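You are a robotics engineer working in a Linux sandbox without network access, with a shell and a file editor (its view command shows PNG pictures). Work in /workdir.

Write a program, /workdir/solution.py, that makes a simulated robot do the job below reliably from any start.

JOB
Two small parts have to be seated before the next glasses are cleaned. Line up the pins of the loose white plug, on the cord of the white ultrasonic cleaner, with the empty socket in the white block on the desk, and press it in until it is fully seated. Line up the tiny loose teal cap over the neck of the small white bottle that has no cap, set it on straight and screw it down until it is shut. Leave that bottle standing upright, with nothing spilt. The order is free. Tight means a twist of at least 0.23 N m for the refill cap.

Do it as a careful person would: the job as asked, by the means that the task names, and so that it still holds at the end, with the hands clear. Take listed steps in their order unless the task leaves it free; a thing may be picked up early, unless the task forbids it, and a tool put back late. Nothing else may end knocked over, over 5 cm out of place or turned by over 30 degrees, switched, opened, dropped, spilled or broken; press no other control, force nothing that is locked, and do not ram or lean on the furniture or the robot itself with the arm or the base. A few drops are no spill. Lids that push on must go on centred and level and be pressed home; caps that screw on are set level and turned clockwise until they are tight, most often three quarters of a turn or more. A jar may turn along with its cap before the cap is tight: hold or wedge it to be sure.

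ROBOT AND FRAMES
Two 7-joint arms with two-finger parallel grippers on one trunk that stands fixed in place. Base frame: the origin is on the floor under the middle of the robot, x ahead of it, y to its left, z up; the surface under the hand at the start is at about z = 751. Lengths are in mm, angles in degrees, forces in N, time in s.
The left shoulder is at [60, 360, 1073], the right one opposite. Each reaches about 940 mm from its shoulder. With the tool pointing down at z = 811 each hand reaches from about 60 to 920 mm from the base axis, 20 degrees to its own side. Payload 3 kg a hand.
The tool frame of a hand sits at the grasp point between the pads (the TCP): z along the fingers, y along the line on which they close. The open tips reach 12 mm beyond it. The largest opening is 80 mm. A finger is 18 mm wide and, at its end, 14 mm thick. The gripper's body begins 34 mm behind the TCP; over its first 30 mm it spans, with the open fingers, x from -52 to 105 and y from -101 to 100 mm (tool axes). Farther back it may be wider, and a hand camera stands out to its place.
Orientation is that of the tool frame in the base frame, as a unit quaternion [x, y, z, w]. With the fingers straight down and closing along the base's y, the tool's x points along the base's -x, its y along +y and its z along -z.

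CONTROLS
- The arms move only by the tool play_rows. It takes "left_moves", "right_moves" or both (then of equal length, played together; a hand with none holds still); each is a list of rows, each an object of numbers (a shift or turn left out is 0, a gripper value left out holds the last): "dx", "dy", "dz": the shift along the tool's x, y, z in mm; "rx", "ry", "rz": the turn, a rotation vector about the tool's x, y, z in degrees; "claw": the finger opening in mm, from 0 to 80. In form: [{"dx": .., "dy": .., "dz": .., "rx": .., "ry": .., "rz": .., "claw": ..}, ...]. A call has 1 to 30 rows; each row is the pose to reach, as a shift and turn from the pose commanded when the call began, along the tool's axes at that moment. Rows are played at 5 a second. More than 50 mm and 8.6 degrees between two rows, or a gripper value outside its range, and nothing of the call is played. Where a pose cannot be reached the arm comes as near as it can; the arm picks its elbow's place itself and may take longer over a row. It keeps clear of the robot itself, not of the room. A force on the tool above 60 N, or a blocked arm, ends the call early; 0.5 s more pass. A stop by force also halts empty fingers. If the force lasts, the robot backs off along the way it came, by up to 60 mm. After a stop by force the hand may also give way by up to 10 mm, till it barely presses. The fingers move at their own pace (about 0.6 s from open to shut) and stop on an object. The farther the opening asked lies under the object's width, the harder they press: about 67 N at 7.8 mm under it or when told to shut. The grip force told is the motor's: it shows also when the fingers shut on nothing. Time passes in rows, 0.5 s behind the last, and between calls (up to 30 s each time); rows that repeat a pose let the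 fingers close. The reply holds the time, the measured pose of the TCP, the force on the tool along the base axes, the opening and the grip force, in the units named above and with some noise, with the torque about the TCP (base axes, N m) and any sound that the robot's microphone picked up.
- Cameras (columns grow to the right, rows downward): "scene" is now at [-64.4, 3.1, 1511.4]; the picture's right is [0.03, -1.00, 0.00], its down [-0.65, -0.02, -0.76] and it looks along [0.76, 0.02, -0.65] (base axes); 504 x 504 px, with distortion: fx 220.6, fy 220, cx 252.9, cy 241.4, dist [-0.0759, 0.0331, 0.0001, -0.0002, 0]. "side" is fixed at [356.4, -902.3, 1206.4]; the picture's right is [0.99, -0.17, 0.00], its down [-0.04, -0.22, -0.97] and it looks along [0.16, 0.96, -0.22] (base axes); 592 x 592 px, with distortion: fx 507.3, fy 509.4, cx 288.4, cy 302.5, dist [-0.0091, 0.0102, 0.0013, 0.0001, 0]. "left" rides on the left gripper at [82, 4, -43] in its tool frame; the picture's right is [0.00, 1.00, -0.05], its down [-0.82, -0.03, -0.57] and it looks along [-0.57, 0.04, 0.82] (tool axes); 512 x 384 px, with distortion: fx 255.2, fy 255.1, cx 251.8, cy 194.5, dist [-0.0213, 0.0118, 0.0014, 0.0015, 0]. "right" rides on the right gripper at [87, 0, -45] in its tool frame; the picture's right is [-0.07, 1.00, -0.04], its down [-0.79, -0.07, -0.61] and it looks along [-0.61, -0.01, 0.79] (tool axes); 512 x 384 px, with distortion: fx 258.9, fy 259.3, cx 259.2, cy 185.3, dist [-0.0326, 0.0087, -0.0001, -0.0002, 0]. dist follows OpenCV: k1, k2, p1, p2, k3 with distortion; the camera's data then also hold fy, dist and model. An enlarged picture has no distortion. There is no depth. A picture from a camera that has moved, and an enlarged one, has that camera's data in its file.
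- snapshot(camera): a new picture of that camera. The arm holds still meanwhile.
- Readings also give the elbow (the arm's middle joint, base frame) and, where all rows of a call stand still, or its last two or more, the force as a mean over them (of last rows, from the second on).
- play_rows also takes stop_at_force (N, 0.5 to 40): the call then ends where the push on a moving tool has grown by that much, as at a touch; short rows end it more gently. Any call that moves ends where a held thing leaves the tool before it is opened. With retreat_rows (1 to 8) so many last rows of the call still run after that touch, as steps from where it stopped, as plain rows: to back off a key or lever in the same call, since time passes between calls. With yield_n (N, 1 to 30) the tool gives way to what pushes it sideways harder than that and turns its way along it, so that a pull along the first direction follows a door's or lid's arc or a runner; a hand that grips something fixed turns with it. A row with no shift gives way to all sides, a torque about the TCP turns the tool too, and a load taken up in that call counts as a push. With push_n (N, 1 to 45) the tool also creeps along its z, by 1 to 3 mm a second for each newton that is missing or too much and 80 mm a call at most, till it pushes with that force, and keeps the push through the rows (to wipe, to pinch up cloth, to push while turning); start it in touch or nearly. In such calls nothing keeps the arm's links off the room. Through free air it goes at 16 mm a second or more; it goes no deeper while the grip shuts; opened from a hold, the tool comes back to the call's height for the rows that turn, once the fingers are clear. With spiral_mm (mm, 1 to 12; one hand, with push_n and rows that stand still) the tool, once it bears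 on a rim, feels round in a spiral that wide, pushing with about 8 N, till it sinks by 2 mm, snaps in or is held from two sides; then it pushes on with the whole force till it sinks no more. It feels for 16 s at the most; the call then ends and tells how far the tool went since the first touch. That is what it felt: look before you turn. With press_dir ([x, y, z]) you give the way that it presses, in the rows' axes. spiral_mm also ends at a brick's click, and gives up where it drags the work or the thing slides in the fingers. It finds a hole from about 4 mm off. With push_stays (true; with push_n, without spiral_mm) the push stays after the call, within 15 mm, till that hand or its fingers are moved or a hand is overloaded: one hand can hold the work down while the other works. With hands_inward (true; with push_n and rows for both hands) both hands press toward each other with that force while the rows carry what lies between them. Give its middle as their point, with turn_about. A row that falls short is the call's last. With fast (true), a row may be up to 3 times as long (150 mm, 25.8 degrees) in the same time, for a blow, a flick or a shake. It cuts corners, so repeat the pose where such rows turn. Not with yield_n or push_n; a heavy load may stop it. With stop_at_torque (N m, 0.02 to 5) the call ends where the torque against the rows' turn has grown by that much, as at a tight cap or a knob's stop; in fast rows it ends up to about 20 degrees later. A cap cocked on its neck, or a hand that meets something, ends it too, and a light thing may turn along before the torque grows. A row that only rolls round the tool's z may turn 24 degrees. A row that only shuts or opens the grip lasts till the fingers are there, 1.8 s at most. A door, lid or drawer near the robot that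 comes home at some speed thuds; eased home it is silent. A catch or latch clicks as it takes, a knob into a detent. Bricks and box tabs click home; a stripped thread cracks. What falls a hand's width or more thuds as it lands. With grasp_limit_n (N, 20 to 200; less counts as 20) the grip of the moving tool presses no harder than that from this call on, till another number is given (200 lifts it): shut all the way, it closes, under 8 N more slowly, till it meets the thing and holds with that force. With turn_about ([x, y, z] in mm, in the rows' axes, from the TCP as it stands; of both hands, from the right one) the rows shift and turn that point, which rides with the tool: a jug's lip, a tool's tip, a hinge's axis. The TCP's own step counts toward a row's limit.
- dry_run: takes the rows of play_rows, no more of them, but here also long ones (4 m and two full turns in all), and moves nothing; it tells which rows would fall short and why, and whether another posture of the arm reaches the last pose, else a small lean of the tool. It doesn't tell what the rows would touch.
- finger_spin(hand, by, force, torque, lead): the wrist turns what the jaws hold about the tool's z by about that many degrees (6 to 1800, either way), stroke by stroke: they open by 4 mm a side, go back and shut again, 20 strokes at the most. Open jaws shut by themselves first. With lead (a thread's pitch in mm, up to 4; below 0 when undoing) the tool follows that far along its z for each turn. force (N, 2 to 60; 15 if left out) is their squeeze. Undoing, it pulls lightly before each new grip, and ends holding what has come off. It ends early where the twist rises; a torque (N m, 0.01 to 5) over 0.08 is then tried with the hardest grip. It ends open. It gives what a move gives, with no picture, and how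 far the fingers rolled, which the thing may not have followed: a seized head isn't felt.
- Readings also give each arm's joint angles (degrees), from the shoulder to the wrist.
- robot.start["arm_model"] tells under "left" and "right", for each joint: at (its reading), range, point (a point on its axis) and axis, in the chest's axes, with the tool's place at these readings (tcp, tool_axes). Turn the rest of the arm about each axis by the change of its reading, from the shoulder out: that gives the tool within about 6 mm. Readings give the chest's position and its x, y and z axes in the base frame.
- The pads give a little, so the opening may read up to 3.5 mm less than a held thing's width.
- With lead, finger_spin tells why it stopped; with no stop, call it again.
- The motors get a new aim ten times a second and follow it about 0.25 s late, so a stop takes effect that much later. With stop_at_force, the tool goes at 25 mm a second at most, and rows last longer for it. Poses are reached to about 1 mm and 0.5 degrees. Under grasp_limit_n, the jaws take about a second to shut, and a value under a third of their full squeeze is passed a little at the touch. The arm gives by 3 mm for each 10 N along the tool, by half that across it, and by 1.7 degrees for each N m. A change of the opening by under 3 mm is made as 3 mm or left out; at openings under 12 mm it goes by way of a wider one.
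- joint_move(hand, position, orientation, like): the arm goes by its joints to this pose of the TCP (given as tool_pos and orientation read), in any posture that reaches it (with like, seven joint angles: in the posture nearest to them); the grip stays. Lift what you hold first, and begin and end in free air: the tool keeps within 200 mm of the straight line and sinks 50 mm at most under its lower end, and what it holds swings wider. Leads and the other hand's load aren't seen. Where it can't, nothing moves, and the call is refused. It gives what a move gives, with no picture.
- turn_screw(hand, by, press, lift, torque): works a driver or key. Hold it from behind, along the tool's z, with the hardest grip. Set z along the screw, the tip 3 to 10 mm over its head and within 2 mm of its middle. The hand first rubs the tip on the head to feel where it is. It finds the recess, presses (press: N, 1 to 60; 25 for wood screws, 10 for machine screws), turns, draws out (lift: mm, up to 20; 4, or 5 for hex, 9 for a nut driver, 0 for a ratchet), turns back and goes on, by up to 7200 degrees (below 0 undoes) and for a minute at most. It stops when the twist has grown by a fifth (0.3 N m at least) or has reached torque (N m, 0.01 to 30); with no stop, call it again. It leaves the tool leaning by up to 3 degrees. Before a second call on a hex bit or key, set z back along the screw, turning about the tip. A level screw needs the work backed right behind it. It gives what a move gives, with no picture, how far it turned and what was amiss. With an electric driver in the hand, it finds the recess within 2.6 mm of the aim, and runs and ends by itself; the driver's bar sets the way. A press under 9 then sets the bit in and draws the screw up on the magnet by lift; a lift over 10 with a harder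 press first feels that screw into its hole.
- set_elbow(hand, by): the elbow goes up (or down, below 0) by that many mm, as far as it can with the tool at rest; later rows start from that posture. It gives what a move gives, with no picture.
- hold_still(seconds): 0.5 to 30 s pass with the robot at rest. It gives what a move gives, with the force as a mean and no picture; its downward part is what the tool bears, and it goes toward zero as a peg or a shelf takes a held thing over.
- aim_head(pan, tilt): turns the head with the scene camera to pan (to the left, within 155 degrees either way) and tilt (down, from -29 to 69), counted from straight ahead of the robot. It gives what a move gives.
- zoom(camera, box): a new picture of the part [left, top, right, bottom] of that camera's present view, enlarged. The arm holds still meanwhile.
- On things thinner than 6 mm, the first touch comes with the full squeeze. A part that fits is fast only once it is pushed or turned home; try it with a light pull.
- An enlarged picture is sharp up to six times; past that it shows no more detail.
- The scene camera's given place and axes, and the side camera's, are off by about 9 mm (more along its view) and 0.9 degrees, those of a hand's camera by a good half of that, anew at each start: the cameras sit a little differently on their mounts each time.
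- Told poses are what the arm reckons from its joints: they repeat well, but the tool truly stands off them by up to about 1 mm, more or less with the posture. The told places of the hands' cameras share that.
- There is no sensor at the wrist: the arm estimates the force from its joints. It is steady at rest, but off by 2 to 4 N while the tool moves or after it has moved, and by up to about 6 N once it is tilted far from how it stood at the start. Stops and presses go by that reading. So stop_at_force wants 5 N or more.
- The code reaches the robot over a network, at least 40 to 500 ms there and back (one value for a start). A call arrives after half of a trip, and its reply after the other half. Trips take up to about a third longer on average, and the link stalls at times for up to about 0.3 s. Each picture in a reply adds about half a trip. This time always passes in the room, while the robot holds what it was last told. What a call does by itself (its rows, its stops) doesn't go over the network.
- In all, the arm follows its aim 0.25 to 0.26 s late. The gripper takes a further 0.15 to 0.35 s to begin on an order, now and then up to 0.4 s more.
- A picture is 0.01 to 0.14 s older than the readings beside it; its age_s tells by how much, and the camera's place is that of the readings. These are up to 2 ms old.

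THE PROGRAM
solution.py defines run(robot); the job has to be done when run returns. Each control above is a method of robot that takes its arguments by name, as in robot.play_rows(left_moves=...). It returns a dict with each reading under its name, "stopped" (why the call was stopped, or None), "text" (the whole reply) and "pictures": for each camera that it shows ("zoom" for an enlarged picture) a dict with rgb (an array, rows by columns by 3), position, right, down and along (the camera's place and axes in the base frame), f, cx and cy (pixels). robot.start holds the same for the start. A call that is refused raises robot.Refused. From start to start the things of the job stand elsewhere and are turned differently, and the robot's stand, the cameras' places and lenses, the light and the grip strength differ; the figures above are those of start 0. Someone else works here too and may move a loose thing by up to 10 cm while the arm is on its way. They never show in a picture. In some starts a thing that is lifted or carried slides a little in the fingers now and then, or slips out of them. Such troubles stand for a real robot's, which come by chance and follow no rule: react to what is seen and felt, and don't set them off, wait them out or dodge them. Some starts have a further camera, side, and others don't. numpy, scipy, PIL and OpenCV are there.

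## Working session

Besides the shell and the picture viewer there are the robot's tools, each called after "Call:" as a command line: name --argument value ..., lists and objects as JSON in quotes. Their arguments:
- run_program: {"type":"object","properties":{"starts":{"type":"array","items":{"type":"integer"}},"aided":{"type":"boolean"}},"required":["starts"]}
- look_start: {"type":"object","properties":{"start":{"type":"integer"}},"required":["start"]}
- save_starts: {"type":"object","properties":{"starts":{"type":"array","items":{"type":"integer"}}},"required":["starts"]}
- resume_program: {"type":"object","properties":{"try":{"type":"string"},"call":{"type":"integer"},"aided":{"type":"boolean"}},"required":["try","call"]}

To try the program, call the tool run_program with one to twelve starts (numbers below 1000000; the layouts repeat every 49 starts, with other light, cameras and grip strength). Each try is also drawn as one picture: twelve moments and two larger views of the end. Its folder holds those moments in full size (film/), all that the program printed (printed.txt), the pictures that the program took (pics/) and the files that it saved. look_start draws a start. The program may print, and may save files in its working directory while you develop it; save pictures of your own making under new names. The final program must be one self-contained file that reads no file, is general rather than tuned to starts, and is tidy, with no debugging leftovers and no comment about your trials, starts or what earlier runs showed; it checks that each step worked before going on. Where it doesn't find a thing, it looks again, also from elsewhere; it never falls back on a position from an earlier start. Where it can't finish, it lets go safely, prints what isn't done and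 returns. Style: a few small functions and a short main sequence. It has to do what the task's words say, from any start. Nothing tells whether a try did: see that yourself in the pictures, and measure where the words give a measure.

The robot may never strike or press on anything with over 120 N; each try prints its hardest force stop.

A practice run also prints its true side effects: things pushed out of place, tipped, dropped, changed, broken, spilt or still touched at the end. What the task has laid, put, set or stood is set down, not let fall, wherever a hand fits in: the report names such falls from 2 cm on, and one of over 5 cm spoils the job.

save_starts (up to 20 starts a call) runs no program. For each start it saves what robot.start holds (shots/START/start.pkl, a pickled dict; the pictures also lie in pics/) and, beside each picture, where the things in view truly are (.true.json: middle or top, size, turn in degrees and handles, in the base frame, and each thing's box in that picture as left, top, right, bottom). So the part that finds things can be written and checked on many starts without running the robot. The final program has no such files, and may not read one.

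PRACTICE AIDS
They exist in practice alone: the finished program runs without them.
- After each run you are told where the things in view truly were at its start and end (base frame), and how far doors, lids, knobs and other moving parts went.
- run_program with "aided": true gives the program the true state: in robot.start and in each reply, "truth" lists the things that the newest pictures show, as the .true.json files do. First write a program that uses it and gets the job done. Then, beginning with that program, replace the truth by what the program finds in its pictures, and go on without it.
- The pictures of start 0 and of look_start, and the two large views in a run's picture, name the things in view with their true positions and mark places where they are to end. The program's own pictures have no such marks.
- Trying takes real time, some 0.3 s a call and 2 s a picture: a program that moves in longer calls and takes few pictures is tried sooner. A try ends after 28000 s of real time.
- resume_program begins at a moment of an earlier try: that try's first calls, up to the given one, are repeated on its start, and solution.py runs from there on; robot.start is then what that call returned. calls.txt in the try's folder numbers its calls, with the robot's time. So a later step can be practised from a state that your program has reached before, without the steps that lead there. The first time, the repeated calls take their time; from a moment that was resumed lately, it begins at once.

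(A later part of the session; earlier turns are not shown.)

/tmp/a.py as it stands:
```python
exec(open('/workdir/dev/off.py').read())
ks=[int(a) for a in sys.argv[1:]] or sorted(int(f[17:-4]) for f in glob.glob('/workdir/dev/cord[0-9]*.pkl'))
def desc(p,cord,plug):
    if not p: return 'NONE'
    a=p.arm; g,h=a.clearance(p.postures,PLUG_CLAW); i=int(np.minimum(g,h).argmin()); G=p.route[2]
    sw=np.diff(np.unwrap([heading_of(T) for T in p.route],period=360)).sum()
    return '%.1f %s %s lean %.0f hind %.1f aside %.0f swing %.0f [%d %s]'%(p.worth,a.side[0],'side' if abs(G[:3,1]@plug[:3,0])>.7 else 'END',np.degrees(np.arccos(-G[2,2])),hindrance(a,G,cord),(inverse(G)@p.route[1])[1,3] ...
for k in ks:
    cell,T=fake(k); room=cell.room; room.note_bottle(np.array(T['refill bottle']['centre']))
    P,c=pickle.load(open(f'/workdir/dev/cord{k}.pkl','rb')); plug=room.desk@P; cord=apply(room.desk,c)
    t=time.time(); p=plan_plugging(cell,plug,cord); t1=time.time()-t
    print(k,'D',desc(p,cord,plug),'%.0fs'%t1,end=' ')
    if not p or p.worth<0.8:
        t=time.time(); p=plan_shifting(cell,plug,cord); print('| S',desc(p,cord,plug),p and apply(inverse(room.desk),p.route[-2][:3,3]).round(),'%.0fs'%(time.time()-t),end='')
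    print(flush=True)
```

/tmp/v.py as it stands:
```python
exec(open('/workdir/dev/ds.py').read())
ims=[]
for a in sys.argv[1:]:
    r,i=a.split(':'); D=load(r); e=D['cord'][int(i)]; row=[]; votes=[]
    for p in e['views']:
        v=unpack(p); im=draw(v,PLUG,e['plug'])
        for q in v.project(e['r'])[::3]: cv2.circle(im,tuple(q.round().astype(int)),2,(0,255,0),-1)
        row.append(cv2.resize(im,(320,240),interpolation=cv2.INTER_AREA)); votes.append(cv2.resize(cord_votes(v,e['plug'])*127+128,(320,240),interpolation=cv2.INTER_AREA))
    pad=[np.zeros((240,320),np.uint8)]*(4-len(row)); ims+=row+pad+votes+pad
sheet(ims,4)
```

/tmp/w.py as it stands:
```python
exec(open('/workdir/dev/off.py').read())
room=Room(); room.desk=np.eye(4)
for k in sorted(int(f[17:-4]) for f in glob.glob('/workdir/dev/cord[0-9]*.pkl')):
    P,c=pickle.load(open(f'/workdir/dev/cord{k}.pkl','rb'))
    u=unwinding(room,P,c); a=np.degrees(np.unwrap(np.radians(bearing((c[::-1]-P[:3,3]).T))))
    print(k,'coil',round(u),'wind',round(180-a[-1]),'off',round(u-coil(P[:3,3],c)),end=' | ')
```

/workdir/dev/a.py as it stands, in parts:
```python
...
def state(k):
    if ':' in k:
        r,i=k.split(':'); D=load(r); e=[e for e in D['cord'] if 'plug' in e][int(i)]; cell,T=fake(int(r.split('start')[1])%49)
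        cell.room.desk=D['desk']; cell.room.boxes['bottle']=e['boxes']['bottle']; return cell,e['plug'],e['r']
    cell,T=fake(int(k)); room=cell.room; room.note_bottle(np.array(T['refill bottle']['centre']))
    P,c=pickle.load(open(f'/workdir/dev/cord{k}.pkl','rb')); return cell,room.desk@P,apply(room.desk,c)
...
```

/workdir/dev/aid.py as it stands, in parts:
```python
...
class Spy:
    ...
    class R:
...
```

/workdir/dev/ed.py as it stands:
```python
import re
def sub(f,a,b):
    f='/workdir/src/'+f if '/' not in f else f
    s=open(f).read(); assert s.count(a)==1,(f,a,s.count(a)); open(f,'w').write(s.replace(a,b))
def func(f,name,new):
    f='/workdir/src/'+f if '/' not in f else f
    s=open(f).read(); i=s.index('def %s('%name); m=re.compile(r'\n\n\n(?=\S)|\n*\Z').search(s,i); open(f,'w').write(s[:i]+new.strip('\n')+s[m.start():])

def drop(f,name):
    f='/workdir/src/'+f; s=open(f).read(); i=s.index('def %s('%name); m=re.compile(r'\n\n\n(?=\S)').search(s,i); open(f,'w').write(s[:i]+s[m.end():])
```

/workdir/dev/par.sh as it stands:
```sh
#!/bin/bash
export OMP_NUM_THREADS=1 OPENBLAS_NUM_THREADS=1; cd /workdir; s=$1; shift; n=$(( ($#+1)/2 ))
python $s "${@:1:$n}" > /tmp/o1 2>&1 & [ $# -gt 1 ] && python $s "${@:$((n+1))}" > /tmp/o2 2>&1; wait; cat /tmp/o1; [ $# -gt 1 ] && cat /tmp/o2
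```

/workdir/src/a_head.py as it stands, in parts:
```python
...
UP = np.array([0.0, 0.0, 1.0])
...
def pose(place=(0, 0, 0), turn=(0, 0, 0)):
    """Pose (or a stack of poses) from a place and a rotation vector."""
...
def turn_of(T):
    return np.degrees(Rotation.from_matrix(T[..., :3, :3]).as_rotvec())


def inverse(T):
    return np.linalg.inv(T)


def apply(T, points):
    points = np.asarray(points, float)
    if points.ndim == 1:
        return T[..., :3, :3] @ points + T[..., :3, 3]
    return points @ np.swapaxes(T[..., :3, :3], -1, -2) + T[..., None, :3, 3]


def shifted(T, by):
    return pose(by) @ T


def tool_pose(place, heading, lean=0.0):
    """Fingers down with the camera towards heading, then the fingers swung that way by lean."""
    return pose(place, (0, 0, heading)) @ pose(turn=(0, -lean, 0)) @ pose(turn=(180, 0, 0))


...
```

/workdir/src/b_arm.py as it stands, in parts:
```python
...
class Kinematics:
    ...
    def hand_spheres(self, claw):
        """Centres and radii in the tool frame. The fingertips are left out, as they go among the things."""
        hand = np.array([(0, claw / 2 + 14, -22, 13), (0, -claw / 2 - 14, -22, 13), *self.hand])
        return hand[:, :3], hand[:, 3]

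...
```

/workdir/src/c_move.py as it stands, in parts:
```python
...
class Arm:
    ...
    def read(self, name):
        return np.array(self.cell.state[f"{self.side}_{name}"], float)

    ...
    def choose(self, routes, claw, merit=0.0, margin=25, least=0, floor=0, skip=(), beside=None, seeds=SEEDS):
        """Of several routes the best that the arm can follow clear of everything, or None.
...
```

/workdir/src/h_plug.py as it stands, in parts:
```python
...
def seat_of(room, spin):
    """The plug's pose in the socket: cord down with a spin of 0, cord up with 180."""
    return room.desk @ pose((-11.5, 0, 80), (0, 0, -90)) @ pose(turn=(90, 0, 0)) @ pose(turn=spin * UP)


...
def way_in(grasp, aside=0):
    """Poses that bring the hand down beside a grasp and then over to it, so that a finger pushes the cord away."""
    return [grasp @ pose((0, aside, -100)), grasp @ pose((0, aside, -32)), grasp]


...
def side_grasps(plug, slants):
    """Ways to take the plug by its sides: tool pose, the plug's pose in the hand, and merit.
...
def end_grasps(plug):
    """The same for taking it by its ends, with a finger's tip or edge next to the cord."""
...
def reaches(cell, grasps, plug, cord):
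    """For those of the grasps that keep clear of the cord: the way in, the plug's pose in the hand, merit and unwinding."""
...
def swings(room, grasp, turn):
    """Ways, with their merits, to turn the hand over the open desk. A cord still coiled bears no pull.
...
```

```bash
cd /workdir && cat dev/s3.py dev/s4.py dev/v.py dev/w.py dev/ds.py; python dev/s3.py 081_start405 081_start420 081_start417 081_start376 081_start379 2>&1 | cut -c1-220 | head -100
```

```text
# s3.py RUN...: one line per plug move, and top views of each state
exec(open('/workdir/dev/ds.py').read())
import re
ims=[]; N=8
def top(P,c):
    im=np.full((230,200,3),40,np.uint8); im[-1]=im[:,-1]=128
    px=lambda p:np.c_[(320-p[:,1])/2,(80-p[:,0])/2].astype(np.int32)
    for n in ('cleaner','block','glasses','shelf'): cv2.rectangle(im,*map(tuple,px(np.array(Room().boxes[n]))),(90,90,90))
    for j,part in sorted(enumerate(PLUG),key=lambda a:apply(P,a[1])[:,2].mean()): cv2.fillConvexPoly(im,cv2.convexHull(px(apply(P,part))),(255,255,255) if j<2 else (200,100,255))
    for i in np.argsort(c[:,2]): cv2.circle(im,tuple(px(c)[i]),1,cv2.applyColorMap(np.uint8([[min(255,max(0,c[i,2]*2+30))]]),cv2.COLORMAP_JET)[0,0].tolist(),-1)
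    return im
for r in runs(*sys.argv[1:]):
    if not os.path.exists(f"/workdir/runs/{r}/data.pkl"): continue
    D=load(r); out=r+':'; L=open(f'/workdir/runs/{r}/long.txt').read().split('\n'); gap=''
    for l in L:
        m=re.search(r' gap ([\d.]+) ',l)
        if m: gap=m[1]
        for pat,fmt in ((r'#(\d+) fit_plug .*z\[.* (\S+) *\].*share (\S+)','\n  #{} z{} fit {}'),(r'plan_(pl|sh|st|d)\w+ Plan\((\S+) (\w)',' {}({}{})'),(r'plan_.*(\{.*\})','{}'),(r'heard: (snap|thud)',' *{}*'),(r'in hand (\S+)',' h{}'),(r'confirm plug (\S+)',' c{}'),(r'TROUBLE \S+ (.{0,24})',' !{} g'+gap),(r'(shift|drag|insert|press)_plug  ',' {}'),(r'^  (touch|spiral|in) ([-\d.]+) ',' {}{}'),(r'CLEANER moved (.*)','\n  cleaner {}'),(r'^(Traceback|REFUSED)',' {}'),(r'^NOTE (.*)',' {}')):
            m=re.search(pat,l)
            if m: out+=fmt.format(*m.groups())
        m=re.search(r'unwinding (\S+)\.\d+ off (\S+) score (\S+)',l)
        if m and ' turn ' not in out.split('\n')[-1]: out+=' turn {} off {} sc {}'.format(*m.groups())
    print(out)
    row=[label(top(inverse(D['desk'])@e['plug'],apply(inverse(D['desk']),e['r'])),r[9:]+':%d'%i) for i,e in enumerate(D.get("cord",[])) if "plug" in e][:int(os.environ.get("N",8))]
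    ims+=row+[np.zeros((2,2),np.uint8)]*0
sheet(ims,N)
# s4.py RUN...: compact cap log
import sys,glob,re
for d in [d for p in sys.argv[1:] for d in sorted(glob.glob('/workdir/runs/%s*'%p))]:
    out=d[14:]+':'
    for l in open(d+'/long.txt'):
        for pat,fmt in ((r'#(\d+) fit_cap Fit\((\S+).*z\[.* (\S+?) *\].*hollow (\S+)',' #{} cap {} z{} o{}'),(r'hook (\w)',' {}'),(r'heard: (.{5})',' *{}*'),(r'TROUBLE (.{0,50})',' !{}!'),(r'(rearrange_cap|set_cap|screw_cap)  ',' {}'),(r'plan_screwing Plan\((\S+) (\w).*Plan\((\S+)',' P({}{} {})'),(r'stroke (\S+) .* gap (\d)',' {}'),(r'^NOTE (.*)',' {}'),(r'^(Traceback|REFUSED)',' {}'),(r'^END (\S+)',' t{}'),(r'#(\d+) .*out of reach',' reach#{}'),(r'measure Fit\((0\.[0-7]\d).* (cap|bottle) (\w)',' m{}{}{}')):
            m=re.search(pat,l)
            if m: out+=fmt.format(*m.groups())
    print(out)
# v.py RUN:idx ... near views of the plug with the traced cord
exec(open('/workdir/dev/ds.py').read())
ims=[]
for a in sys.argv[1:]:
    r,i=a.split(':'); D=load(runs(r)[0]); e=[e for e in D['cord'] if 'plug' in e][int(i)]
    for p in ([e['views'][0]]+e['views'][-4:]):
        v=unpack(p); mid=(e['plug'][:3,3]*2+apply(D['desk'],CORD_OUTLET))/3; im=bgr(v); im=np.clip(im*(230/np.percentile(im,99)),0,255).astype(np.uint8)
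        for q in v.project(e['r'])[::3]: cv2.circle(im,tuple((q*8).round().astype(int)),5,(0,0,255),-1,cv2.LINE_AA,3)
        k=int(140*v.scale(mid)); ims.append(label(cv2.resize(cv2.getRectSubPix(im,(2*k,2*k),tuple(v.project(mid).round())),(300,300),interpolation=cv2.INTER_CUBIC),a[-6:]+' %.0f'%e['score']))
sheet(ims,5)
exec(open('/workdir/dev/ds.py').read())
os.path.exists('/tmp/m.png') and os.remove('/tmp/m.png')
def up(e,r):
    v=unpack(e['view']); im=bgr(v); im=np.clip(im*(220/np.percentile(im,99)),0,255).astype(np.uint8)
    if v.pose[2,1]>0: im=im[::-1,::-1].copy()
    return label(cv2.resize(im,(360,270)),r[9:]+' #'+str(e['n']))
ims=[]
for a in sys.argv[1:]:
    r,*ix=a.split(':'); W=load(r)['watch']; ims+=[up(e,r) for e in ([W[int(i)] for i in ix] or W)]
sheet(ims,min(4,len(ims)) if len(ims)!=6 else 3)
exec(open('/workdir/dev/off.py').read())
from mont import mont
def load(run): return pickle.load(open(f'/workdir/runs/{run}/data.pkl','rb'))
def bgr(v): return np.ascontiguousarray(np.clip(v.rgb if isinstance(v,View) else v['rgb'],0,255).astype(np.uint8)[...,::-1])
def calib(D):
    v=View(D['scene_socket'][0]); px=find_holes(v,831); P=v.on_level(px,831); sights=[('scene',v,px)]
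    for cam,tag in (('left','left_socket'),('right','socket')):
        for p in D[tag]:
            v=View(p); sights.append((cam,v,find_holes(v,831)))
    return calibrate(sights,pose(P.mean(0)-[0,0,80]))
def draw(v,shape,place,half=None):
    im=bgr(v); im=np.clip(im*(200/np.percentile(im,98)),0,255).astype(np.uint8)
    for p in outline(shape,place,v)[1]: cv2.circle(im,tuple((p*8).round().astype(int)),6,(0,0,255),-1,cv2.LINE_AA,3)
    if half:
        c=v.project(place[:3,3]); r=int(half*v.scale(place[:3,3])); im=cv2.resize(cv2.getRectSubPix(im,(2*r,2*r),tuple(c.round())),(300,300),interpolation=cv2.INTER_CUBIC)
    return im
def unpack(p): return View(dict(p,rgb=cv2.imdecode(p['rgb'],1)))
def runs(*pats): return [os.path.basename(d) for p in pats for d in sorted(glob.glob('/workdir/runs/%s*'%p))]
def sheet(ims,cols,out='/tmp/m.png'):
    h=max(i.shape[0] for i in ims); w=max(i.shape[1] for i in ims); rows=-(-len(ims)//cols); M=np.zeros((rows*h,cols*w,3),np.uint8)
    for k,i in enumerate(ims):
        if i.ndim==2: i=np.dstack([np.clip(i,0,255).astype(np.uint8)]*3)
        M[k//cols*h:k//cols*h+i.shape[0],k%cols*w:k%cols*w+i.shape[1]]=i
    cv2.imwrite(out,M)
def label(im,t): cv2.putText(im,t,(3,14),0,0.45,(0,255,255),1,cv2.LINE_AA); return im
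081_start405:
  #89 z0.89 fit 0.93 pl(-5.04r){side^ l27 r10 h0.8 a4 w108} sh(0.76r){side l17 r4 h0.6 a0 w36} c0.85 c0.67 shift
  #160 z0.35 fit 0.94 st(1.31r){END l14 r-84 h0.0 a0 w114} c0.96 c0.96 shift
  #234 z0.33 fit 0.86 sh(-0.82r){END l13 r-84 h0.0 a-0 w-1} c0.96 c0.96 shift
  #301 z0.39 fit 0.93 sh(-0.61r){END l17 r-84 h0.0 a-0 w-1} c0.94 c0.97 shift !the plug could not be la g58.3
  #375 z0.35 fit 0.96 sh(-0.61r){END l15 r-84 h0.0 a0 w-2} c0.95 c0.98 shift
  #445 z0.37 fit 0.96 sh(-0.37r){END l16 r-84 h0.0 a0 w-14} c0.98 c0.97 shift
  #517 z0.39 fit 0.93 sh(-0.53r){END l19 r-48 h0.0 a0 w2} c0.94 c0.93 shift
  #590 z0.38 fit 0.93 sh(-0.77r){END l8 r-60 h0.0 a0 w-2} c0.98 c0.95 shift !the plug could not be la g58.4
  #665 z0.38 fit 0.93 sh(-0.34r){END l8 r-60 h0.0 a0 w-2} c0.97 c0.89 shift
  #733 z0.4 fit 0.94 sh(-0.48r){END l19 r-48 h0.0 a0 w6} c0.95 c0.92 shift
  #805 z0.41 fit 0.96 sh(-0.17l){END l18 r-48 h0.0 a0 w7} c0.94 c0.9 shift
  #878 z0.39 fit 0.90 sh(0.01r){END l19 r-48 h0.0 a0 w7} c0.94 c0.9 shift !the plug could not be la g58.0
  #956 z0.44 fit 0.95 sh(0.16r){END l6 r-60 h0.0 a0 w11} c0.95 c0.94 shift
  #1029 z0.35 fit 0.96 sh(0.31r){END l22 r-48 h0.0 a-0 w10} c0.97 c0.96 shift
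  #1101 z0.4 fit 0.94 sh(-0.58r){END l7 r-72 h0.0 a0 w-12} c0.97 c0.96 shift
  #1173 z0.4 fit 0.95 sh(-0.51r){END l19 r-48 h0.0 a0 w3} c0.96 c0.93 shift !the plug could not be la g57.9
  #1248 z0.45 fit 0.94 sh(0.77r){END l12 r-72 h0.0 a0 w13} c0.95 c0.93 shift
  #1319 z0.43 fit 0.95 sh(0.06r){END l7 r-60 h0.0 a-0 w-1} c0.97 c0.95 shift
  #1388 z0.4 fit 0.95 sh(0.21l){END l7 r-60 h0.0 a0 w2} c0.97 c0.92 shift
  #1463 z0.4 fit 0.91 sh(-0.16r){END l8 r-60 h0.0 a0 w8} c0.95 c0.93 shift !the plug could not be la g58.5
  #1540 z0.41 fit 0.95 sh(-0.23r){END l8 r-60 h0.0 a-0 w2} c0.96 c0.92 shift
  #1612 z0.35 fit 0.96 sh(-0.12r){END l27 r-96 h0.0 a0 w11} c0.97 c0.98 shift
  #1679 z0.4 fit 0.95 sh(0.07r){END l7 r-60 h0.0 a0 w-11} c0.96 c0.93 shift
  #1755 z0.39 fit 0.90 sh(0.34r){END l19 r-48 h0.0 a0 w-3} c0.98 c0.96 shift !the plug could not be la g57.8
  #1829 z0.36 fit 0.88 sh(0.84r){END l21 r-48 h0.0 a0 w2} c0.96 c0.97 shift
  #1904 z0.44 fit 0.95 sh(0.27r){END l17 r-48 h0.0 a0 w10} c0.94 c0.87 shift
  #1978 z0.45 fit 0.90 sh(-0.26r){END l8 r-60 h0.0 a0 w12} c0.96 c0.95 shift
  #2051 z0.38 fit 0.94 sh(-0.58r){END l5 r-72 h0.0 a0 w-1} c0.98 c0.95 shift !the plug could not be la g58.3
  #2123 z0.38 fit 0.95 sh(0.08r){END l16 r-84 h0.0 a0 w-2} c0.97 c0.96 shift
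  #2193 z0.42 fit 0.93 sh(0.45r){END l7 r-60 h0.0 a-0 w-1} c0.96 c0.93 shift
  #2264 z0.41 fit 0.95 sh(1.15l){END l7 r-60 h0.0 a0 w2} c0.94 c0.87 shift
  #2335 z0.35 fit 0.86 sh(0.05r){END l22 r-48 h0.0 a0 w0} c0.98 c0.96 shift !the plug could not be la g57.9
  #2414 z0.37 fit 0.93 sh(0.57r){END l20 r-48 h0.0 a-0 w10} c0.97 c0.96 shift
  #2486 z0.41 fit 0.90 sh(-0.47r){END l7 r-72 h0.0 a0 w-7} c0.98 c0.95 shift
  #2559 z0.41 fit 0.92 sh(0.54r){END l8 r-72 h0.0 a0 w-1} c0.96 c0.94 shift
  #2628 z0.37 fit 0.94 sh(0.81r){END l21 r-48 h0.0 a0 w2} c0.95 c0.92 shift !the plug could not be la g57.9
  #2704 z0.42 fit 0.95 sh(-0.07r){END l7 r-60 h0.0 a-0 w7} c0.96 c0.9 shift
  #2776 z0.46 fit 0.95 sh(-0.10r){END l7 r-60 h0.0 a-0 w16} c0.93 c0.92 shift
  #2847 z0.44 fit 0.96 sh(0.61r){END l17 r-48 h0.0 a0 w9} c0.96 c0.88 shift
  #2921 z0.41 fit 0.95 sh(0.84l){END l18 r-48 h0.0 a-0 w10} c0.93 c0.9 shift !the plug could not be la g58.4
  #3000 z0.41 fit 0.95 sh(0.01r){END l8 r-72 h0.0 a0 w7} c0.96 c0.95 shift
  #3071 z0.4 fit 0.87 sh(0.57r){END l19 r-48 h0.0 a0 w2} c0.96 c0.93 shift
  #3143 z0.44 fit 0.96 sh(0.09r){END l17 r-48 h0.0 a0 w12} c0.95 c0.88 shift
  #3216 z0.44 fit 0.94 sh(0.47r){END l6 r-60 h0.0 a0 w3} c0.96 c0.93 shift !the plug could not be la g58.5
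  #3294 z0.4 fit 0.94 sh(0.21r){END l19 r-48 h0.0 a0 w5} c0.96 c0.93 shift
  #3370 z0.43 fit 0.97 sh(0.59r){END l17 r-48 h0.0 a-0 w10} c0.98 c0.96 shift
  #3436 z0.42 fit 0.94 sh(-0.30r){END l7 r-60 h0.0 a0 w2} c0.96 c0.84 shift
  #3510 z0.4 fit 0.96 sh(0.98r){END l19 r-48 h0.0 a0 w-7} c0.94 c0.91 shift !the plug could not be la g58.4 CAP [ 0.  0. 47.] PLUG [-229.  135.  -60.]
  cleaner [0. 0. 0.]
081_start420:
  #92 z0.9 fit 0.96 pl(-3.81r){side^ l25 r-5 h0.1 a-0 w130} sh(0.33r){END l34 r-24 h0.0 a0 w60} c0.97 c0.95 shift
  #166 z0.59 fit 0.93 sh(-1.08l){END l7 r-60 h0.0 a-0 w45} c0.92 c0.91 shift
  #240 z0.49 fit 0.95 sh(-0.36l){END l10 r-60 h0.0 a0 w35} c0.94 c0.91 shift
  #316 z0.5 fit 0.94 sh(-0.44l){END l10 r-60 h0.0 a0 w43} c0.93 c0.9 shift !the plug could not be la g57.4
  #398 z0.5 fit 0.92 sh(-0.86l){END l10 r-60 h0.0 a0 w48} c0.92 c0.93 shift
  #469 z0.49 fit 0.94 sh(-0.35l){END l25 r-84 h0.0 a0 w39} c0.95 c0.71 shift
  #545 z0.49 fit 0.94 sh(0.06l){END l10 r-60 h0.0 a-0 w31} c0.94 c0.92 shift
  #620 z0.5 fit 0.95 sh(-0.38l){END l10 r-60 h0.0 a0 w40} c0.93 c0.89 shift !the plug could not be la g57.4
  #700 z0.5 fit 0.92 sh(-0.52l){END l10 r-60 h0.0 a0 w45} c0.94 c0.92 !what the hand carried sl g57.8
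  #775 z0.5 fit 0.94 sh(0.22l){END l26 r-84 h0.0 a-0 w37} c0.95 c0.92 shift
  #854 z0.5 fit 0.95 sh(0.26l){END l26 r-84 h0.0 a0 w28} c0.94 c0.94 shift
  #924 z0.5 fit 0.95 sh(0.29l){END l10 r-60 h0.0 a0 w33} c0.94 c0.93 shift
  #995 z0.5 fit 0.95 sh(0.11l){END l10 r-60 h0.0 a0 w33} c0.93 c0.92 shift !the plug could not be la g57.8
  #1072 z0.49 fit 0.95 sh(0.45l){END l9 r-60 h0.0 a0 w37} c0.93 c0.9 shift
  #1146 z0.52 fit 0.94 sh(-0.20r){END l18 r-72 h0.0 a0 w37} c0.92 c0.91 shift
  #1224 z0.49 fit 0.95 sh(0.05l){END l26 r-84 h0.0 a-0 w33} c0.95 c0.91 shift
  #1300 z0.49 fit 0.95 sh(0.20l){END l10 r-60 h0.0 a0 w34} c0.94 c0.91 shift !the plug could not be la g57.8
  #1377 z0.49 fit 0.76 sh(-0.20l){END l31 r-84 h0.0 a-0 w35} c0.95 c0.94 shift
  #1448 z0.49 fit 0.92 sh(0.10l){END l26 r-84 h0.0 a0 w36} c0.93 c0.92 shift
  #1523 z0.49 fit 0.94 sh(0.42l){END l26 r-84 h0.0 a0 w35} c0.96 c0.92 shift
  #1594 z0.5 fit 0.94 sh(0.60l){END l10 r-60 h0.0 a0 w30} c0.94 c0.94 shift !the plug could not be la g57.8
  #1673 z0.49 fit 0.96 sh(0.16l){END l10 r-60 h0.0 a0 w31} c0.94 c0.93 shift
  #1749 z0.49 fit 0.96 sh(0.55l){END l10 r-60 h0.0 a0 w37} c0.94 c0.9 shift
  #1821 z0.52 fit 0.92 sh(-0.07l){END l11 r-60 h0.0 a0 w26} c0.95 c0.89 shift
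  #1893 z0.48 fit 0.95 sh(0.21l){END l9 r-60 h0.0 a0 w33} c0.93 c0.78 !what the hand carried sl g58.1
  #1966 z0.5 fit 0.95 sh(0.93l){END l16 r-72 h0.0 a0 w35} c0.94 c0.92 shift
  #2043 z0.5 fit 0.94 sh(-0.02l){END l11 r-60 h0.0 a0 w34} c0.95 c0.93 shift
  #2120 z0.5 fit 0.93 sh(0.03l){END l26 r-84 h0.0 a0 w37} c0.94 c0.91 shift
  #2194 z0.48 fit 0.96 sh(0.12r){END l14 r-72 h0.0 a0 w27} c0.94 c0.95 shift !the plug could not be la g57.4
  #2268 z0.52 fit 0.95 sh(0.40l){END l28 r-84 h0.0 a0 w22} c0.94 c0.93 !what the hand carried sl g57.6
  #2343 z0.47 fit 0.96 sh(0.79l){END l9 r-60 h0.0 a0 w28} c0.96 c0.81 !what the hand carried sl g57.6
  #2419 z0.47 fit 0.95 sh(0.96l){END l13 r-72 h0.0 a0 w25} c0.94 c0.92 shift
  #2493 z0.5 fit 0.95 sh(0.86l){END l26 r-84 h0.0 a0 w29} c0.94 c0.91 shift
  #2568 z0.49 fit 0.96 sh(0.53l){END l10 r-60 h0.0 a0 w17} c0.93 c0.88 shift
  #2645 z0.48 fit 0.96 sh(0.21l){END l14 r-72 h0.0 a0 w22} c0.94 c0.95 shift !the plug could not be la g57.4
  #2723 z0.49 fit 0.95 sh(0.46l){END l9 r-60 h0.0 a-0 w36} c0.96 c0.93 shift
  #2803 z0.5 fit 0.95 sh(-0.22l){END l27 r-84 h0.0 a-0 w41} c0.95 c0.92 shift
  #2879 z0.5 fit 0.95 sh(0.67l){END l10 r-60 h0.0 a0 w33} c0.94 c0.9 shift
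  #2954 z0.48 fit 0.95 sh(0.62l){END l9 r-60 h0.0 a0 w28} c0.95 c0.77 shift !the plug could not be la g57.9 CAP [ 0.  0. 47.] PLUG [-190.  143.  -59.]
  cleaner [0. 0. 0.]
081_start417:
  #93 z0.66 fit 0.92 pl(-9.25r){side^ l60 r-22 h3.7 a-8 w111} sh(0.73r){END l25 r-36 h0.0 a0 w48} c0.92 c0.9 shift
  #167 z0.37 fit 0.92 sh(-1.08r){END l16 r-84 h0.0 a0 w26} c0.93 c0.95 !what the hand carried sl g58.4
  #240 z0.43 fit 0.90 sh(-0.93r){END l6 r-60 h0.0 a-0 w30} c0.92 c0.89 shift
  #307 z0.34 fit 0.84 sh(-1.21r){END l14 r-84 h0.0 a0 w22} c0.9 c0.92 shift
  #382 z0.43 fit 0.88 sh(-1.22r){END l32 r-96 h0.0 a0 w12} c0.96 c0.96 !what the hand carried sl g58.4
  #456 z0.5 fit 0.94 sh(-0.97r){END l38 r-96 h0.0 a0 w15} c0.92 c0.93 shift
  #524 z0.35 fit 0.89 sh(-0.72r){END l3 r-72 h0.0 a-0 w7} c0.97 c0.93 !what the hand carried sl g58.4
  #596 z0.34 fit 0.95 sh(-0.76r){END l2 r-72 h0.0 a0 w8} c0.97 c0.97 shift
```

```bash
cd /workdir && N=4 python dev/s3.py 081_start405 081_start420 081_start417 081_start376 081_start379 >/dev/null 2>&1; cp /tmp/m.png /tmp/m1.png; python dev/v.py 081_start405:0 081_start405:2 081_start420:0 081_start417:0; cp /tmp/m.png /tmp/m2.png
```

```text
(no output)
```

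View /tmp/m1.png

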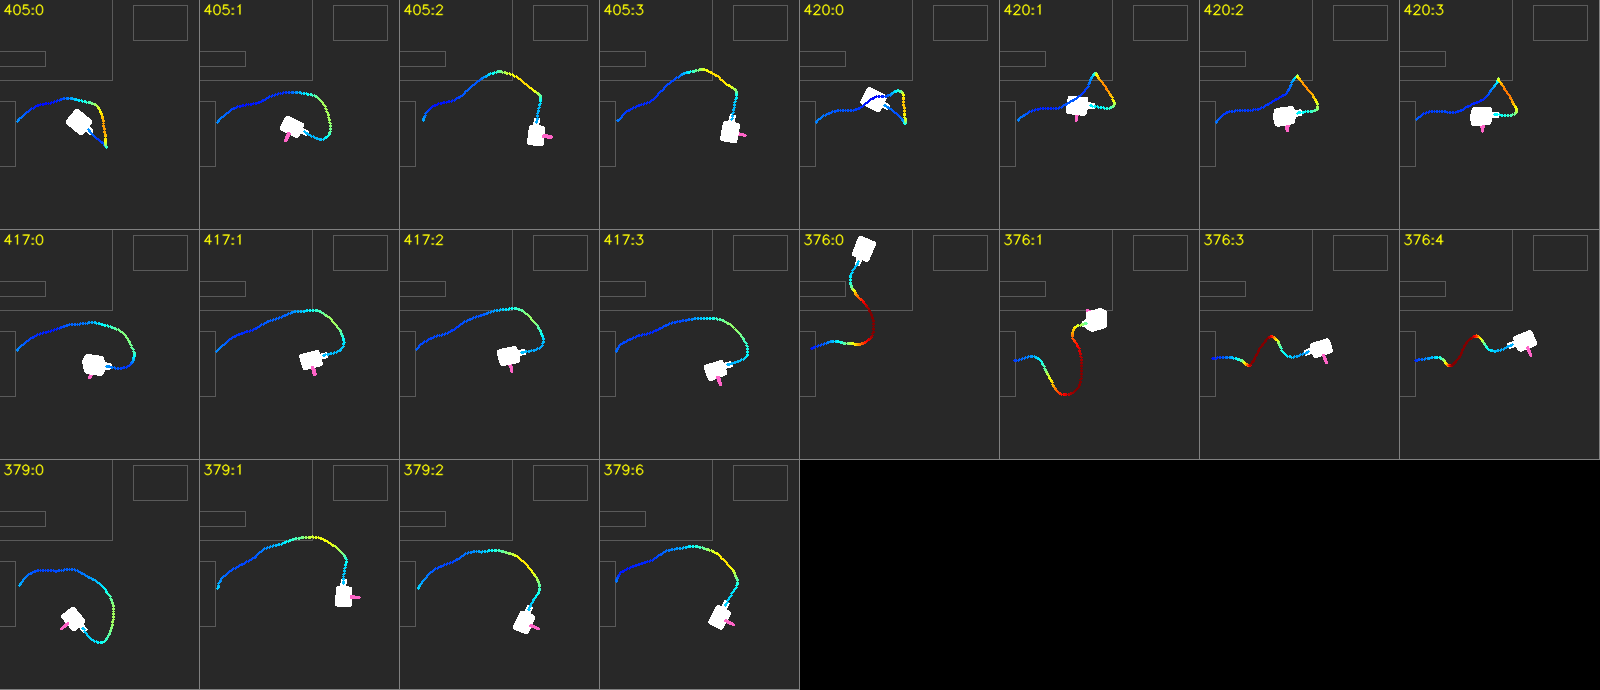

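View /tmp/m2.png

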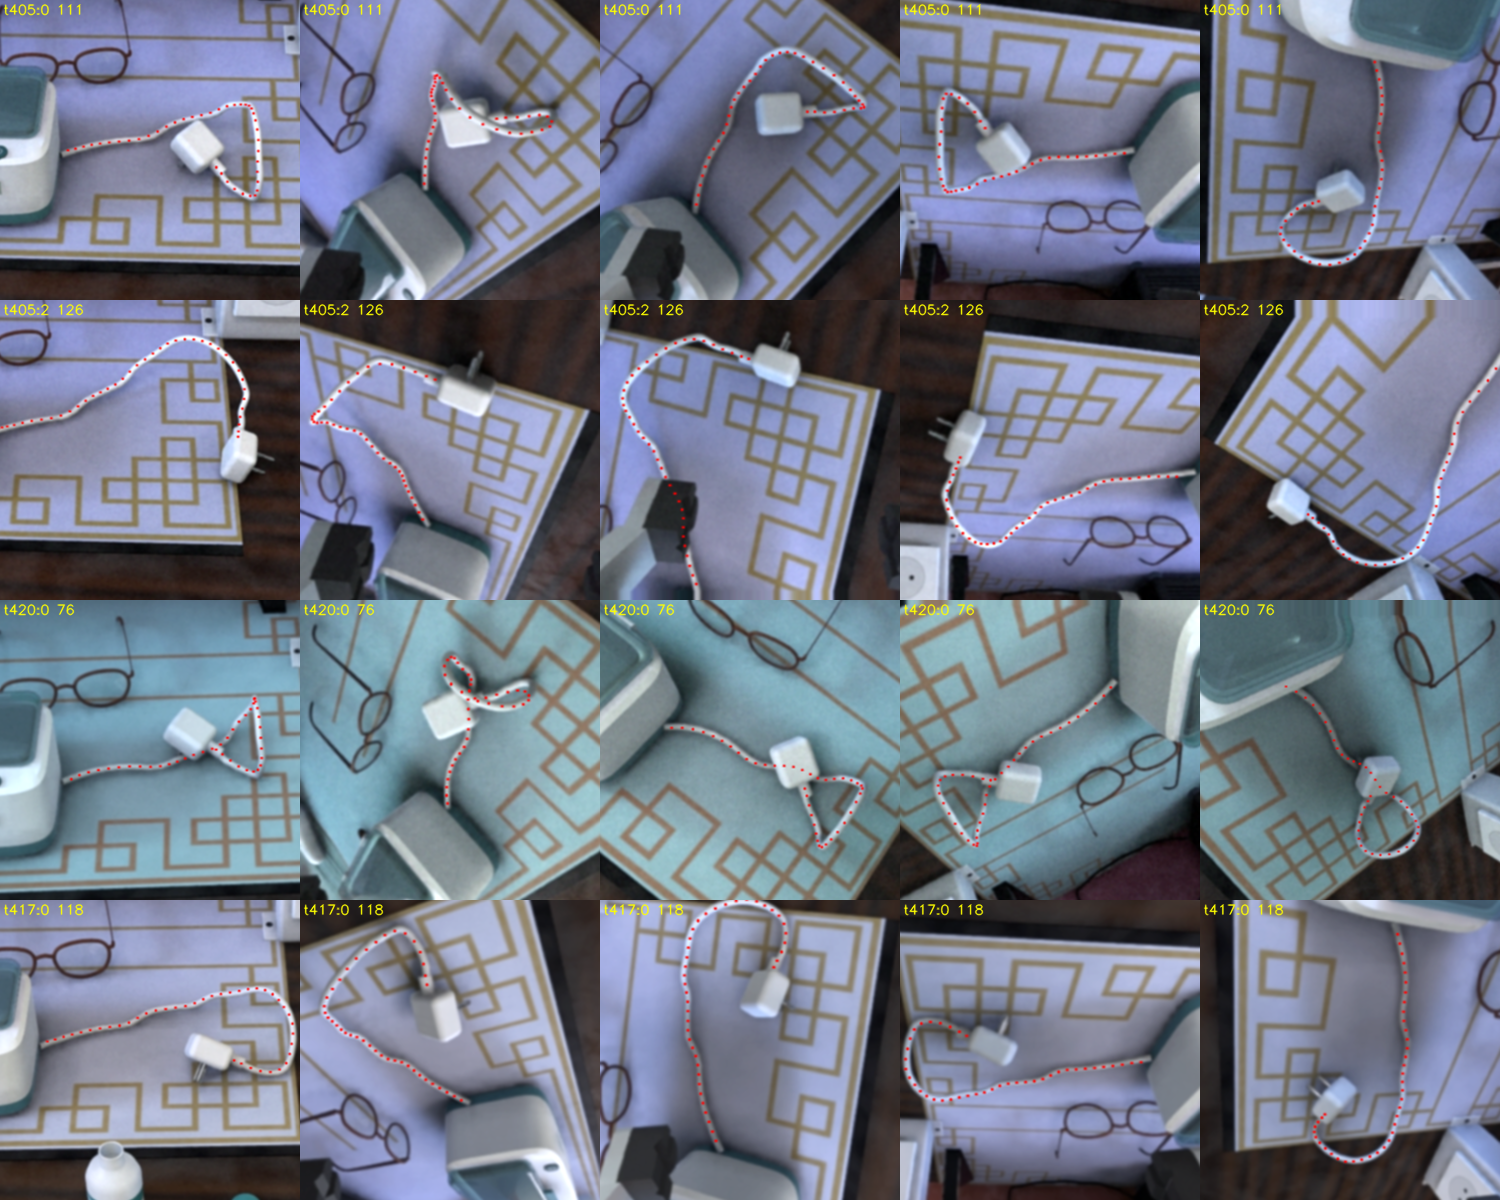

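```bash
cd /workdir && cat > /tmp/hh.py <<'E'
import sys
__name__='x'
exec(open('/workdir/dev/a.py').read())
cell,plug,cord=state('081_start405:2')
def sph(arm,claw):
    c,r=arm.kin.hand_spheres(claw)
    return np.r_[c,[(0,s*(claw/2+7),2) for s in (1,-1)]],np.r_[r,10,10]
L=sph(cell.left,7); R=sph(cell.right,52)
def gap(g,t,L=L): return (cdist(apply(g,L[0]),apply(t,R[0]))-L[1][:,None]-R[1]).min()
takes={s:tool_pose((0,0,0),90,-s)@pose(-7*UP) for s in (18,26,34,42,50,58)}
for y in (-33,-45):
  for wr in (1,-1):
    for sl in (-15,0,15,30,45):
        print(y,wr,sl,' | '.join(' '.join('%3d'%gap(pose((0,y,2),(0,roll,0))@tool_pose((0,0,0),90*wr,sl*wr)@pose(-4*UP),takes[s]) for s in (26,42,58)) for roll in (0,40,70,90,120,150,180,-90)))
L=sph(cell.left,38)
print('END')
for wr in (0,180):
  for back in ((0,0,-19.5),(16,0,-10),(-16,0,-10)):
    print(wr,back,' | '.join(' '.join('%3d'%gap(tool_pose(2*UP,wr,roll)@pose(back),takes[s],L) for s in (18,26,42)) for roll in (70,90,120,150,180,-150,-120,-90,-70)))
print(cell.room.desk.round(2))
for s in ('081_start405:2','081_start420:2','081_start417:0','081_start376:3','081_start379:0'):
    cell,plug,cord=state(s); print(s,np.round(cell.room.boxes['bottle'][0]),cell.room.desk[:3,3].round(),turn_of(cell.room.desk).round())
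E
python /tmp/hh.py
```

```text
-33 1 -15 -41 -33 -45 | -36 -28 -38 | -24 -16 -27 | -13   0  -8 |   2   3   4 |   9   4   0 |  19   3  -7 | -13   0  -6
-33 1 0 -33 -46 -27 | -28 -36 -34 | -12 -16 -30 |   8   2 -13 |  12  13  14 |  16  16  13 |  22  22   5 |   8   7  -8
-33 1 15 -39 -22 -21 | -42 -34 -11 | -17 -32 -33 |   9  -2 -13 |  18  20  21 |  22  22  23 |  22  23  24 |  13   2  -8
-33 1 30 -26 -15   4 | -27  -5  16 | -20 -15  -5 |  11   8   5 |  25  26  26 |  22  23  24 |  22  23  24 |  16  12   8
-33 1 45  -8   8  24 |   0  22  25 |   2  13  24 |  26  29  30 |  25  26  27 |  23  24  25 |  23  24  24 |  29  30  30
-33 -1 -15 -41 -24 -27 | -36 -22 -15 | -24 -23 -17 | -16 -21 -22 |  -2  -3  -4 |   9  10   9 |  19  19  19 | -16 -21 -22
-33 -1 0 -25 -25  -9 | -17 -11  -3 | -16  -9  -3 |  -7  -6  -4 |   3   2   2 |  16  16  17 |  22  22  23 |  -7  -6  -4
-33 -1 15 -30 -11   7 | -11  -2  12 |   0   7   9 |   6   9  10 |  13  13  13 |  22  22  23 |  22  23  24 |   6   9  10
-33 -1 30 -14   5  24 |  -2  12  25 |  16  21  22 |  20  21  22 |  24  25  25 |  22  23  24 |  22  23  24 |  20  21  22
-33 -1 45   3  23  24 |  10  25  25 |  27  28  28 |  29  30  30 |  25  26  27 |  23  24  25 |  23  24  24 |  29  30  30
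-45 1 -15 -32 -26 -39 | -28 -28 -35 | -17 -15 -22 |  -1   3 -12 |  11  12   5 |  20  15   9 |  28  14   4 |  -1   5  -8
-45 1 0 -35 -43 -27 | -22 -34 -25 | -10 -22 -37 |  11  -1 -15 |  24  25  17 |  27  27  23 |  32  33  17 |  16   3 -10
-45 1 15 -37 -28 -15 | -40 -22  -1 | -23 -28 -21 |   6  -1  -8 |  30  32  31 |  32  34  34 |  32  33  34 |  11   3  -4
-45 1 30 -19  -9  10 | -16   5  21 | -13  -4   6 |  15  14  14 |  35  36  37 |  33  34  35 |  33  34  35 |  19  18  17
-45 1 45  -2  18  35 |  11  31  36 |  13  25  36 |  33  38  40 |  35  36  37 |  33  34  35 |  33  34  35 |  37  39  40
-45 -1 -15 -29 -30 -15 | -26 -15  -8 | -24 -16 -12 | -16 -14 -12 |  -7  -8  -9 |   8   7   6 |  25  24  23 | -16 -14 -12
-45 -1 0 -29 -15   2 | -12  -5   7 |  -7   0   1 |  -1   0   1 |   4   4   4 |  20  19  18 |  32  33  34 |  -1   0   1
-45 -1 15 -19   0  18 |  -7   6  22 |  10  15  16 |  14  15  16 |  18  18  18 |  32  31  31 |  32  33  34 |  14  15  16
-45 -1 30  -2  17  35 |   5  23  35 |  27  30  31 |  29  30  31 |  32  33  33 |  33  34  35 |  33  34  35 |  29  30  31
-45 -1 45  15  34  35 |  21  35  36 |  37  38  38 |  38  39  40 |  35  36  37 |  33  34  35 |  33  34  35 |  38  39  40
END
0 (0, 0, -19.5) -26 -29 -33 | -23 -11  -3 |  -2   0   8 |  18  18  17 |  25  25  21 |  18  18  17 |  12  11  10 | -18 -17  -9 | -28 -29 -33
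0 (16, 0, -10) -39 -44 -40 | -15 -14 -21 |  -4   0   0 |   8   8   6 |  11  11   9 |  18  17  15 |  10  10   9 |  -6  -6  -5 | -26 -22 -21
0 (-16, 0, -10) -20 -13 -21 | -27 -16   3 |  -9  -7   0 |  18  17  16 |  11  11   9 |   8   8   6 |   1   0   0 | -32 -24 -21 | -39 -44 -40
180 (0, 0, -19.5) -26 -29 -33 | -18  -6  -3 |   0   3  10 |  18  18  17 |  25  25  21 |  18  18  17 |  12  11  10 | -18 -17  -9 | -28 -29 -33
180 (16, 0, -10) -39 -44 -40 | -15 -14 -21 |  -1   3   0 |   8   8   6 |  11  11   9 |  18  17  16 |  10  10   9 |  -6  -6  -5 | -26 -22 -21
180 (-16, 0, -10) -16 -13 -21 | -22 -10   3 |  -7  -3   4 |  18  17  15 |  11  11   9 |   8   8   6 |   1   0   0 | -32 -24 -21 | -39 -44 -40
[[   1.      0.05    0.    897.78]
 [  -0.05    1.      0.   -229.15]
 [   0.      0.      1.    741.32]
 [   0.      0.      0.      1.  ]]
081_start405:2 [-383.  389.    0.] [ 898. -229.  741.] [ 0.  0. -3.]
081_start420:2 [-491.   77.    0.] [911. -97. 739.] [0. 0. 2.]
081_start417:0 [-382.  206.    0.] [ 927. -103.  750.] [0. 0. 1.]
081_start376:3 [-433.  415.    0.] [ 819. -145.  740.] [ 0.  0. -0.]
081_start379:0 [-375.  373.    0.] [ 916. -294.  747.] [ 0.  0. -6.]
```

```bash
cd /workdir && python - <<'E'
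exec(open('dev/ed.py').read())
func('h_plug.py','sleeve_grasps','''
def sleeve_grasps(plug):
    """Tool poses that hold the plug by the sleeve of its cord and leave its sides and its back free."""
    for roll, slant, way_round in itertools.product(range(75, 286, 15), (15, 30, 45), (1, -1)):
        yield plug @ pose((0, -33, 2), (0, roll, 0)) @ tool_pose((0, 0, 0), 90 * way_round, slant * way_round) @ pose(-4 * UP)


def pin_grasps(plug):
    for slant, way_round in itertools.product((0, 20, -20, 90, -90, 70, -70), (1, -1)):
        yield plug @ pose((0, 0, -26), (0, 180, 0)) @ tool_pose((0, 0, 0), 90 * way_round, slant * way_round) @ pose(-2 * UP)
''')
func('h_plug.py','plan_handing','''
def plan_handing(cell, plug, cord):
    """Plans for the right hand to hold the plug up, for the left to take it over and for the right to take it anew."""
    room, found = cell.room, []
    grasps = reaches(cell, (*side_grasps(plug, range(0, 360, 10)), *end_grasps(plug)), plug, cord)
    grasps = sorted(grasps, key=lambda grasp: -grasp[2])[:30]
    for heading, pitch, roll in OFFERS:
        offer = room.desk @ pose(OFFER_SPOT, (heading - 90) * UP) @ pose(turn=(pitch, 0, 0)) @ pose(turn=(0, roll, 0))
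        routes, merits = [], []
        for way, held, merit, turn in grasps:
            for swing, ease in swings(room, way[2], turn + heading):
                routes.append([*way, shifted(way[2], 20 * UP), *swing, *way_in(offer @ inverse(held))[::-2]])
                merits.append(merit + ease)
        give = cell.right.choose(routes, 44, merits, margin=20, least=3)
        hold = give and cell.left.choose([way_in(grasp)[::2] for grasp in HOLDS(offer)], 30, beside=give.postures[-2], least=5)
        takes = [[*way_in(grasp), *(seat_of(room, 0) @ pose(out * UP) @ inverse(held) for out in (50, 11))]
                 for grasp, held, merit in side_grasps(offer, range(18, 70, 8)) if merit == 0]
        take = hold and cell.right.choose(takes, 44, margin=20, least=3, beside=hold.postures[-1])
        found += [(give, hold, take)] if take else []
        DBG.append((heading, pitch, roll, [p and round(float(p.worth), 1) for p in (give, hold, take)]))  # DEBUG
    return max(found, key=lambda plans: sum(plan.worth for plan in plans), default=None)
''')
E
cat > /tmp/of.py <<'E'
import sys
ARGS=sys.argv[1:]
__name__='x'
exec(open('/workdir/dev/a.py').read())
for st in ARGS:
    cell,plug,cord=state(st); room=cell.room; print(st)
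    for heading,pitch in itertools.product((-45,-90,-135,-180),(0,45,90)):
        out='%4d %2d '%(heading,pitch)
        for roll in range(-135,136,45):
            offer = room.desk @ pose((-270,130,200), (heading - 90) * UP) @ pose(turn=(pitch, 0, 0)) @ pose(turn=(0, roll, 0))
            takes = [[*way_in(grasp), *(seat_of(room, 0) @ pose(out * UP) @ inverse(held) for out in (50, 11))]
                 for grasp, held, merit in side_grasps(offer, range(18, 70, 8)) if merit == 0]
            take=cell.right.choose(takes, 44, margin=20, least=3)
            hs=[take and cell.left.choose([way_in(g)[::2] for g in H(offer)],30,beside=take.postures[2],least=5) for H in (sleeve_grasps,pin_grasps)]
            out+=' |'+' '.join('%4.1f'%p.worth if p else '   -' for p in (take,*hs))
        print(out,flush=True)
E
time dev/par.sh /tmp/of.py 081_start379:0 081_start376:3
```

```text
081_start379:0
 -45  0  |   -    -    - |   -    -    - |   -    -    - | 2.6  2.6  2.0 | 2.7  2.6  0.6 | 2.6  2.8  2.1 | 1.7  2.8  2.7
 -45 45  |   -    -    - |   -    -    - |   -    -    - | 2.8  1.4    - | 2.8  2.1    - | 2.6  2.6    - | 2.6  2.6  2.6
 -45 90  |   -    -    - | 1.2  2.1  1.6 | 2.7  2.1    - | 2.7    -    - | 2.6    -    - | 2.6    -    - | 2.7  1.5  2.6
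 -90  0  |   -    -    - |   -    -    - |   -    -    - | 2.7  2.0  0.9 | 2.5  2.5  2.1 | 2.4  2.7    - | 1.6  2.7  2.6
 -90 45  | 1.4  2.6  2.4 |   -    -    - | 1.1  2.3    - | 2.8  1.3    - | 2.8    -    - | 2.3  2.6    - | 2.4  2.6    -
 -90 90  | 2.2  2.1  2.0 |   -    -    - | 1.2  2.1  1.6 | 2.7  2.1    - | 2.7    -    - | 2.6    -    - | 2.6    -    -
-135  0  |   -    -    - |   -    -    - |   -    -    - | 2.6  2.2    - | 2.5    -    - | 2.1  1.9    - |   -    -    -
-135 45  | 1.7  2.6  2.6 | 1.9  2.6  1.9 | 2.0  1.5  2.4 | 2.8    -    - | 2.8    -    - | 2.6    -    - | 1.8  2.6    -
-135 90  | 2.7  1.5  2.6 | 2.2  2.1  2.0 | 1.4  2.1  2.4 | 1.2  2.1  1.6 | 2.7  2.1    - | 2.7    -    - | 2.6    -    -
-180  0  |   -    -    - |   -    -    - | 1.1  1.5    - | 2.7    -    - | 2.6    -    - | 2.5    -    - | 1.4    -    -
-180 45  |   -    -    - | 1.8    -  2.6 | 2.6    -  2.1 | 2.4    -    - | 2.7    -    - | 2.7    -    - | 2.6    -    -
-180 90  | 2.6    -    - | 2.7  1.5  2.6 | 2.2  2.1  2.0 |   -    -    - | 1.2  2.1  1.6 | 2.7  2.1    - | 2.7    -    -
081_start376:3
 -45  0  |   -    -    - |   -    -    - |   -    -    - | 2.6  2.6  1.4 | 2.7  2.7  1.2 | 2.5  2.8  2.4 | 1.7  2.8  2.7
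 -45 45  |   -    -    - |   -    -    - | 1.3  2.5    - | 2.7  1.8    - | 2.7  2.1    - | 2.6  2.6    - | 2.5  2.6  2.7
 -45 90  |   -    -    - | 2.0  2.1  2.4 | 2.7  2.0    - | 2.7  0.6    - | 2.6    -    - | 2.5  0.4    - | 2.5  1.8  2.6
 -90  0  |   -    -    - |   -    -    - |   -    -    - | 2.6  2.1  2.0 | 2.4  2.7  2.1 | 1.9  2.7    - | 1.2  2.8  2.6
 -90 45  | 1.3  2.6  2.3 |   -    -    - | 1.6  2.4  2.2 | 2.8  1.5    - | 2.8    -    - | 2.1  2.6    - | 1.9  2.6    -
 -90 90  | 2.2  2.1  1.4 |   -    -    - | 2.0  2.1  2.4 | 2.7  2.0    - | 2.7  0.6    - | 2.6    -    - | 2.5  0.4    -
-135  0  |   -    -    - |   -    -    - |   -    -    - | 2.7  2.0    - | 2.5    -    - | 2.4  2.7    - |   -    -    -
-135 45  | 1.2  2.6  2.6 | 1.2  2.6  1.5 | 1.3  2.2  1.3 | 2.8    -    - | 2.7    -    - | 2.6    -    - | 2.2  2.6    -
-135 90  | 2.5  1.8  2.6 | 2.2  2.1  1.4 | 1.5  2.1  2.5 | 2.0  2.1  2.4 | 2.7  2.0    - | 2.7  0.6    - | 2.6    -    -
-180  0  | 0.8  2.8  2.5 | 1.1  2.7  2.1 | 1.7  1.5    - | 2.7    -    - | 2.6    -    - | 2.5  2.7    - | 1.6  2.8    -
-180 45  | 1.0    -  1.7 | 1.5    -  2.6 | 2.1    -  1.0 | 2.4    -  1.5 | 2.7    -    - | 2.6    -    - | 2.6    -    -
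-180 90  | 2.5  0.4    - | 2.5  1.8  2.6 | 2.2  2.1  1.4 | 1.0  2.1  2.5 | 2.0  2.1  2.4 | 2.7  2.0    - | 2.7  0.6    -
real	0m15.932s
user	0m29.415s
sys	0m0.361s
```

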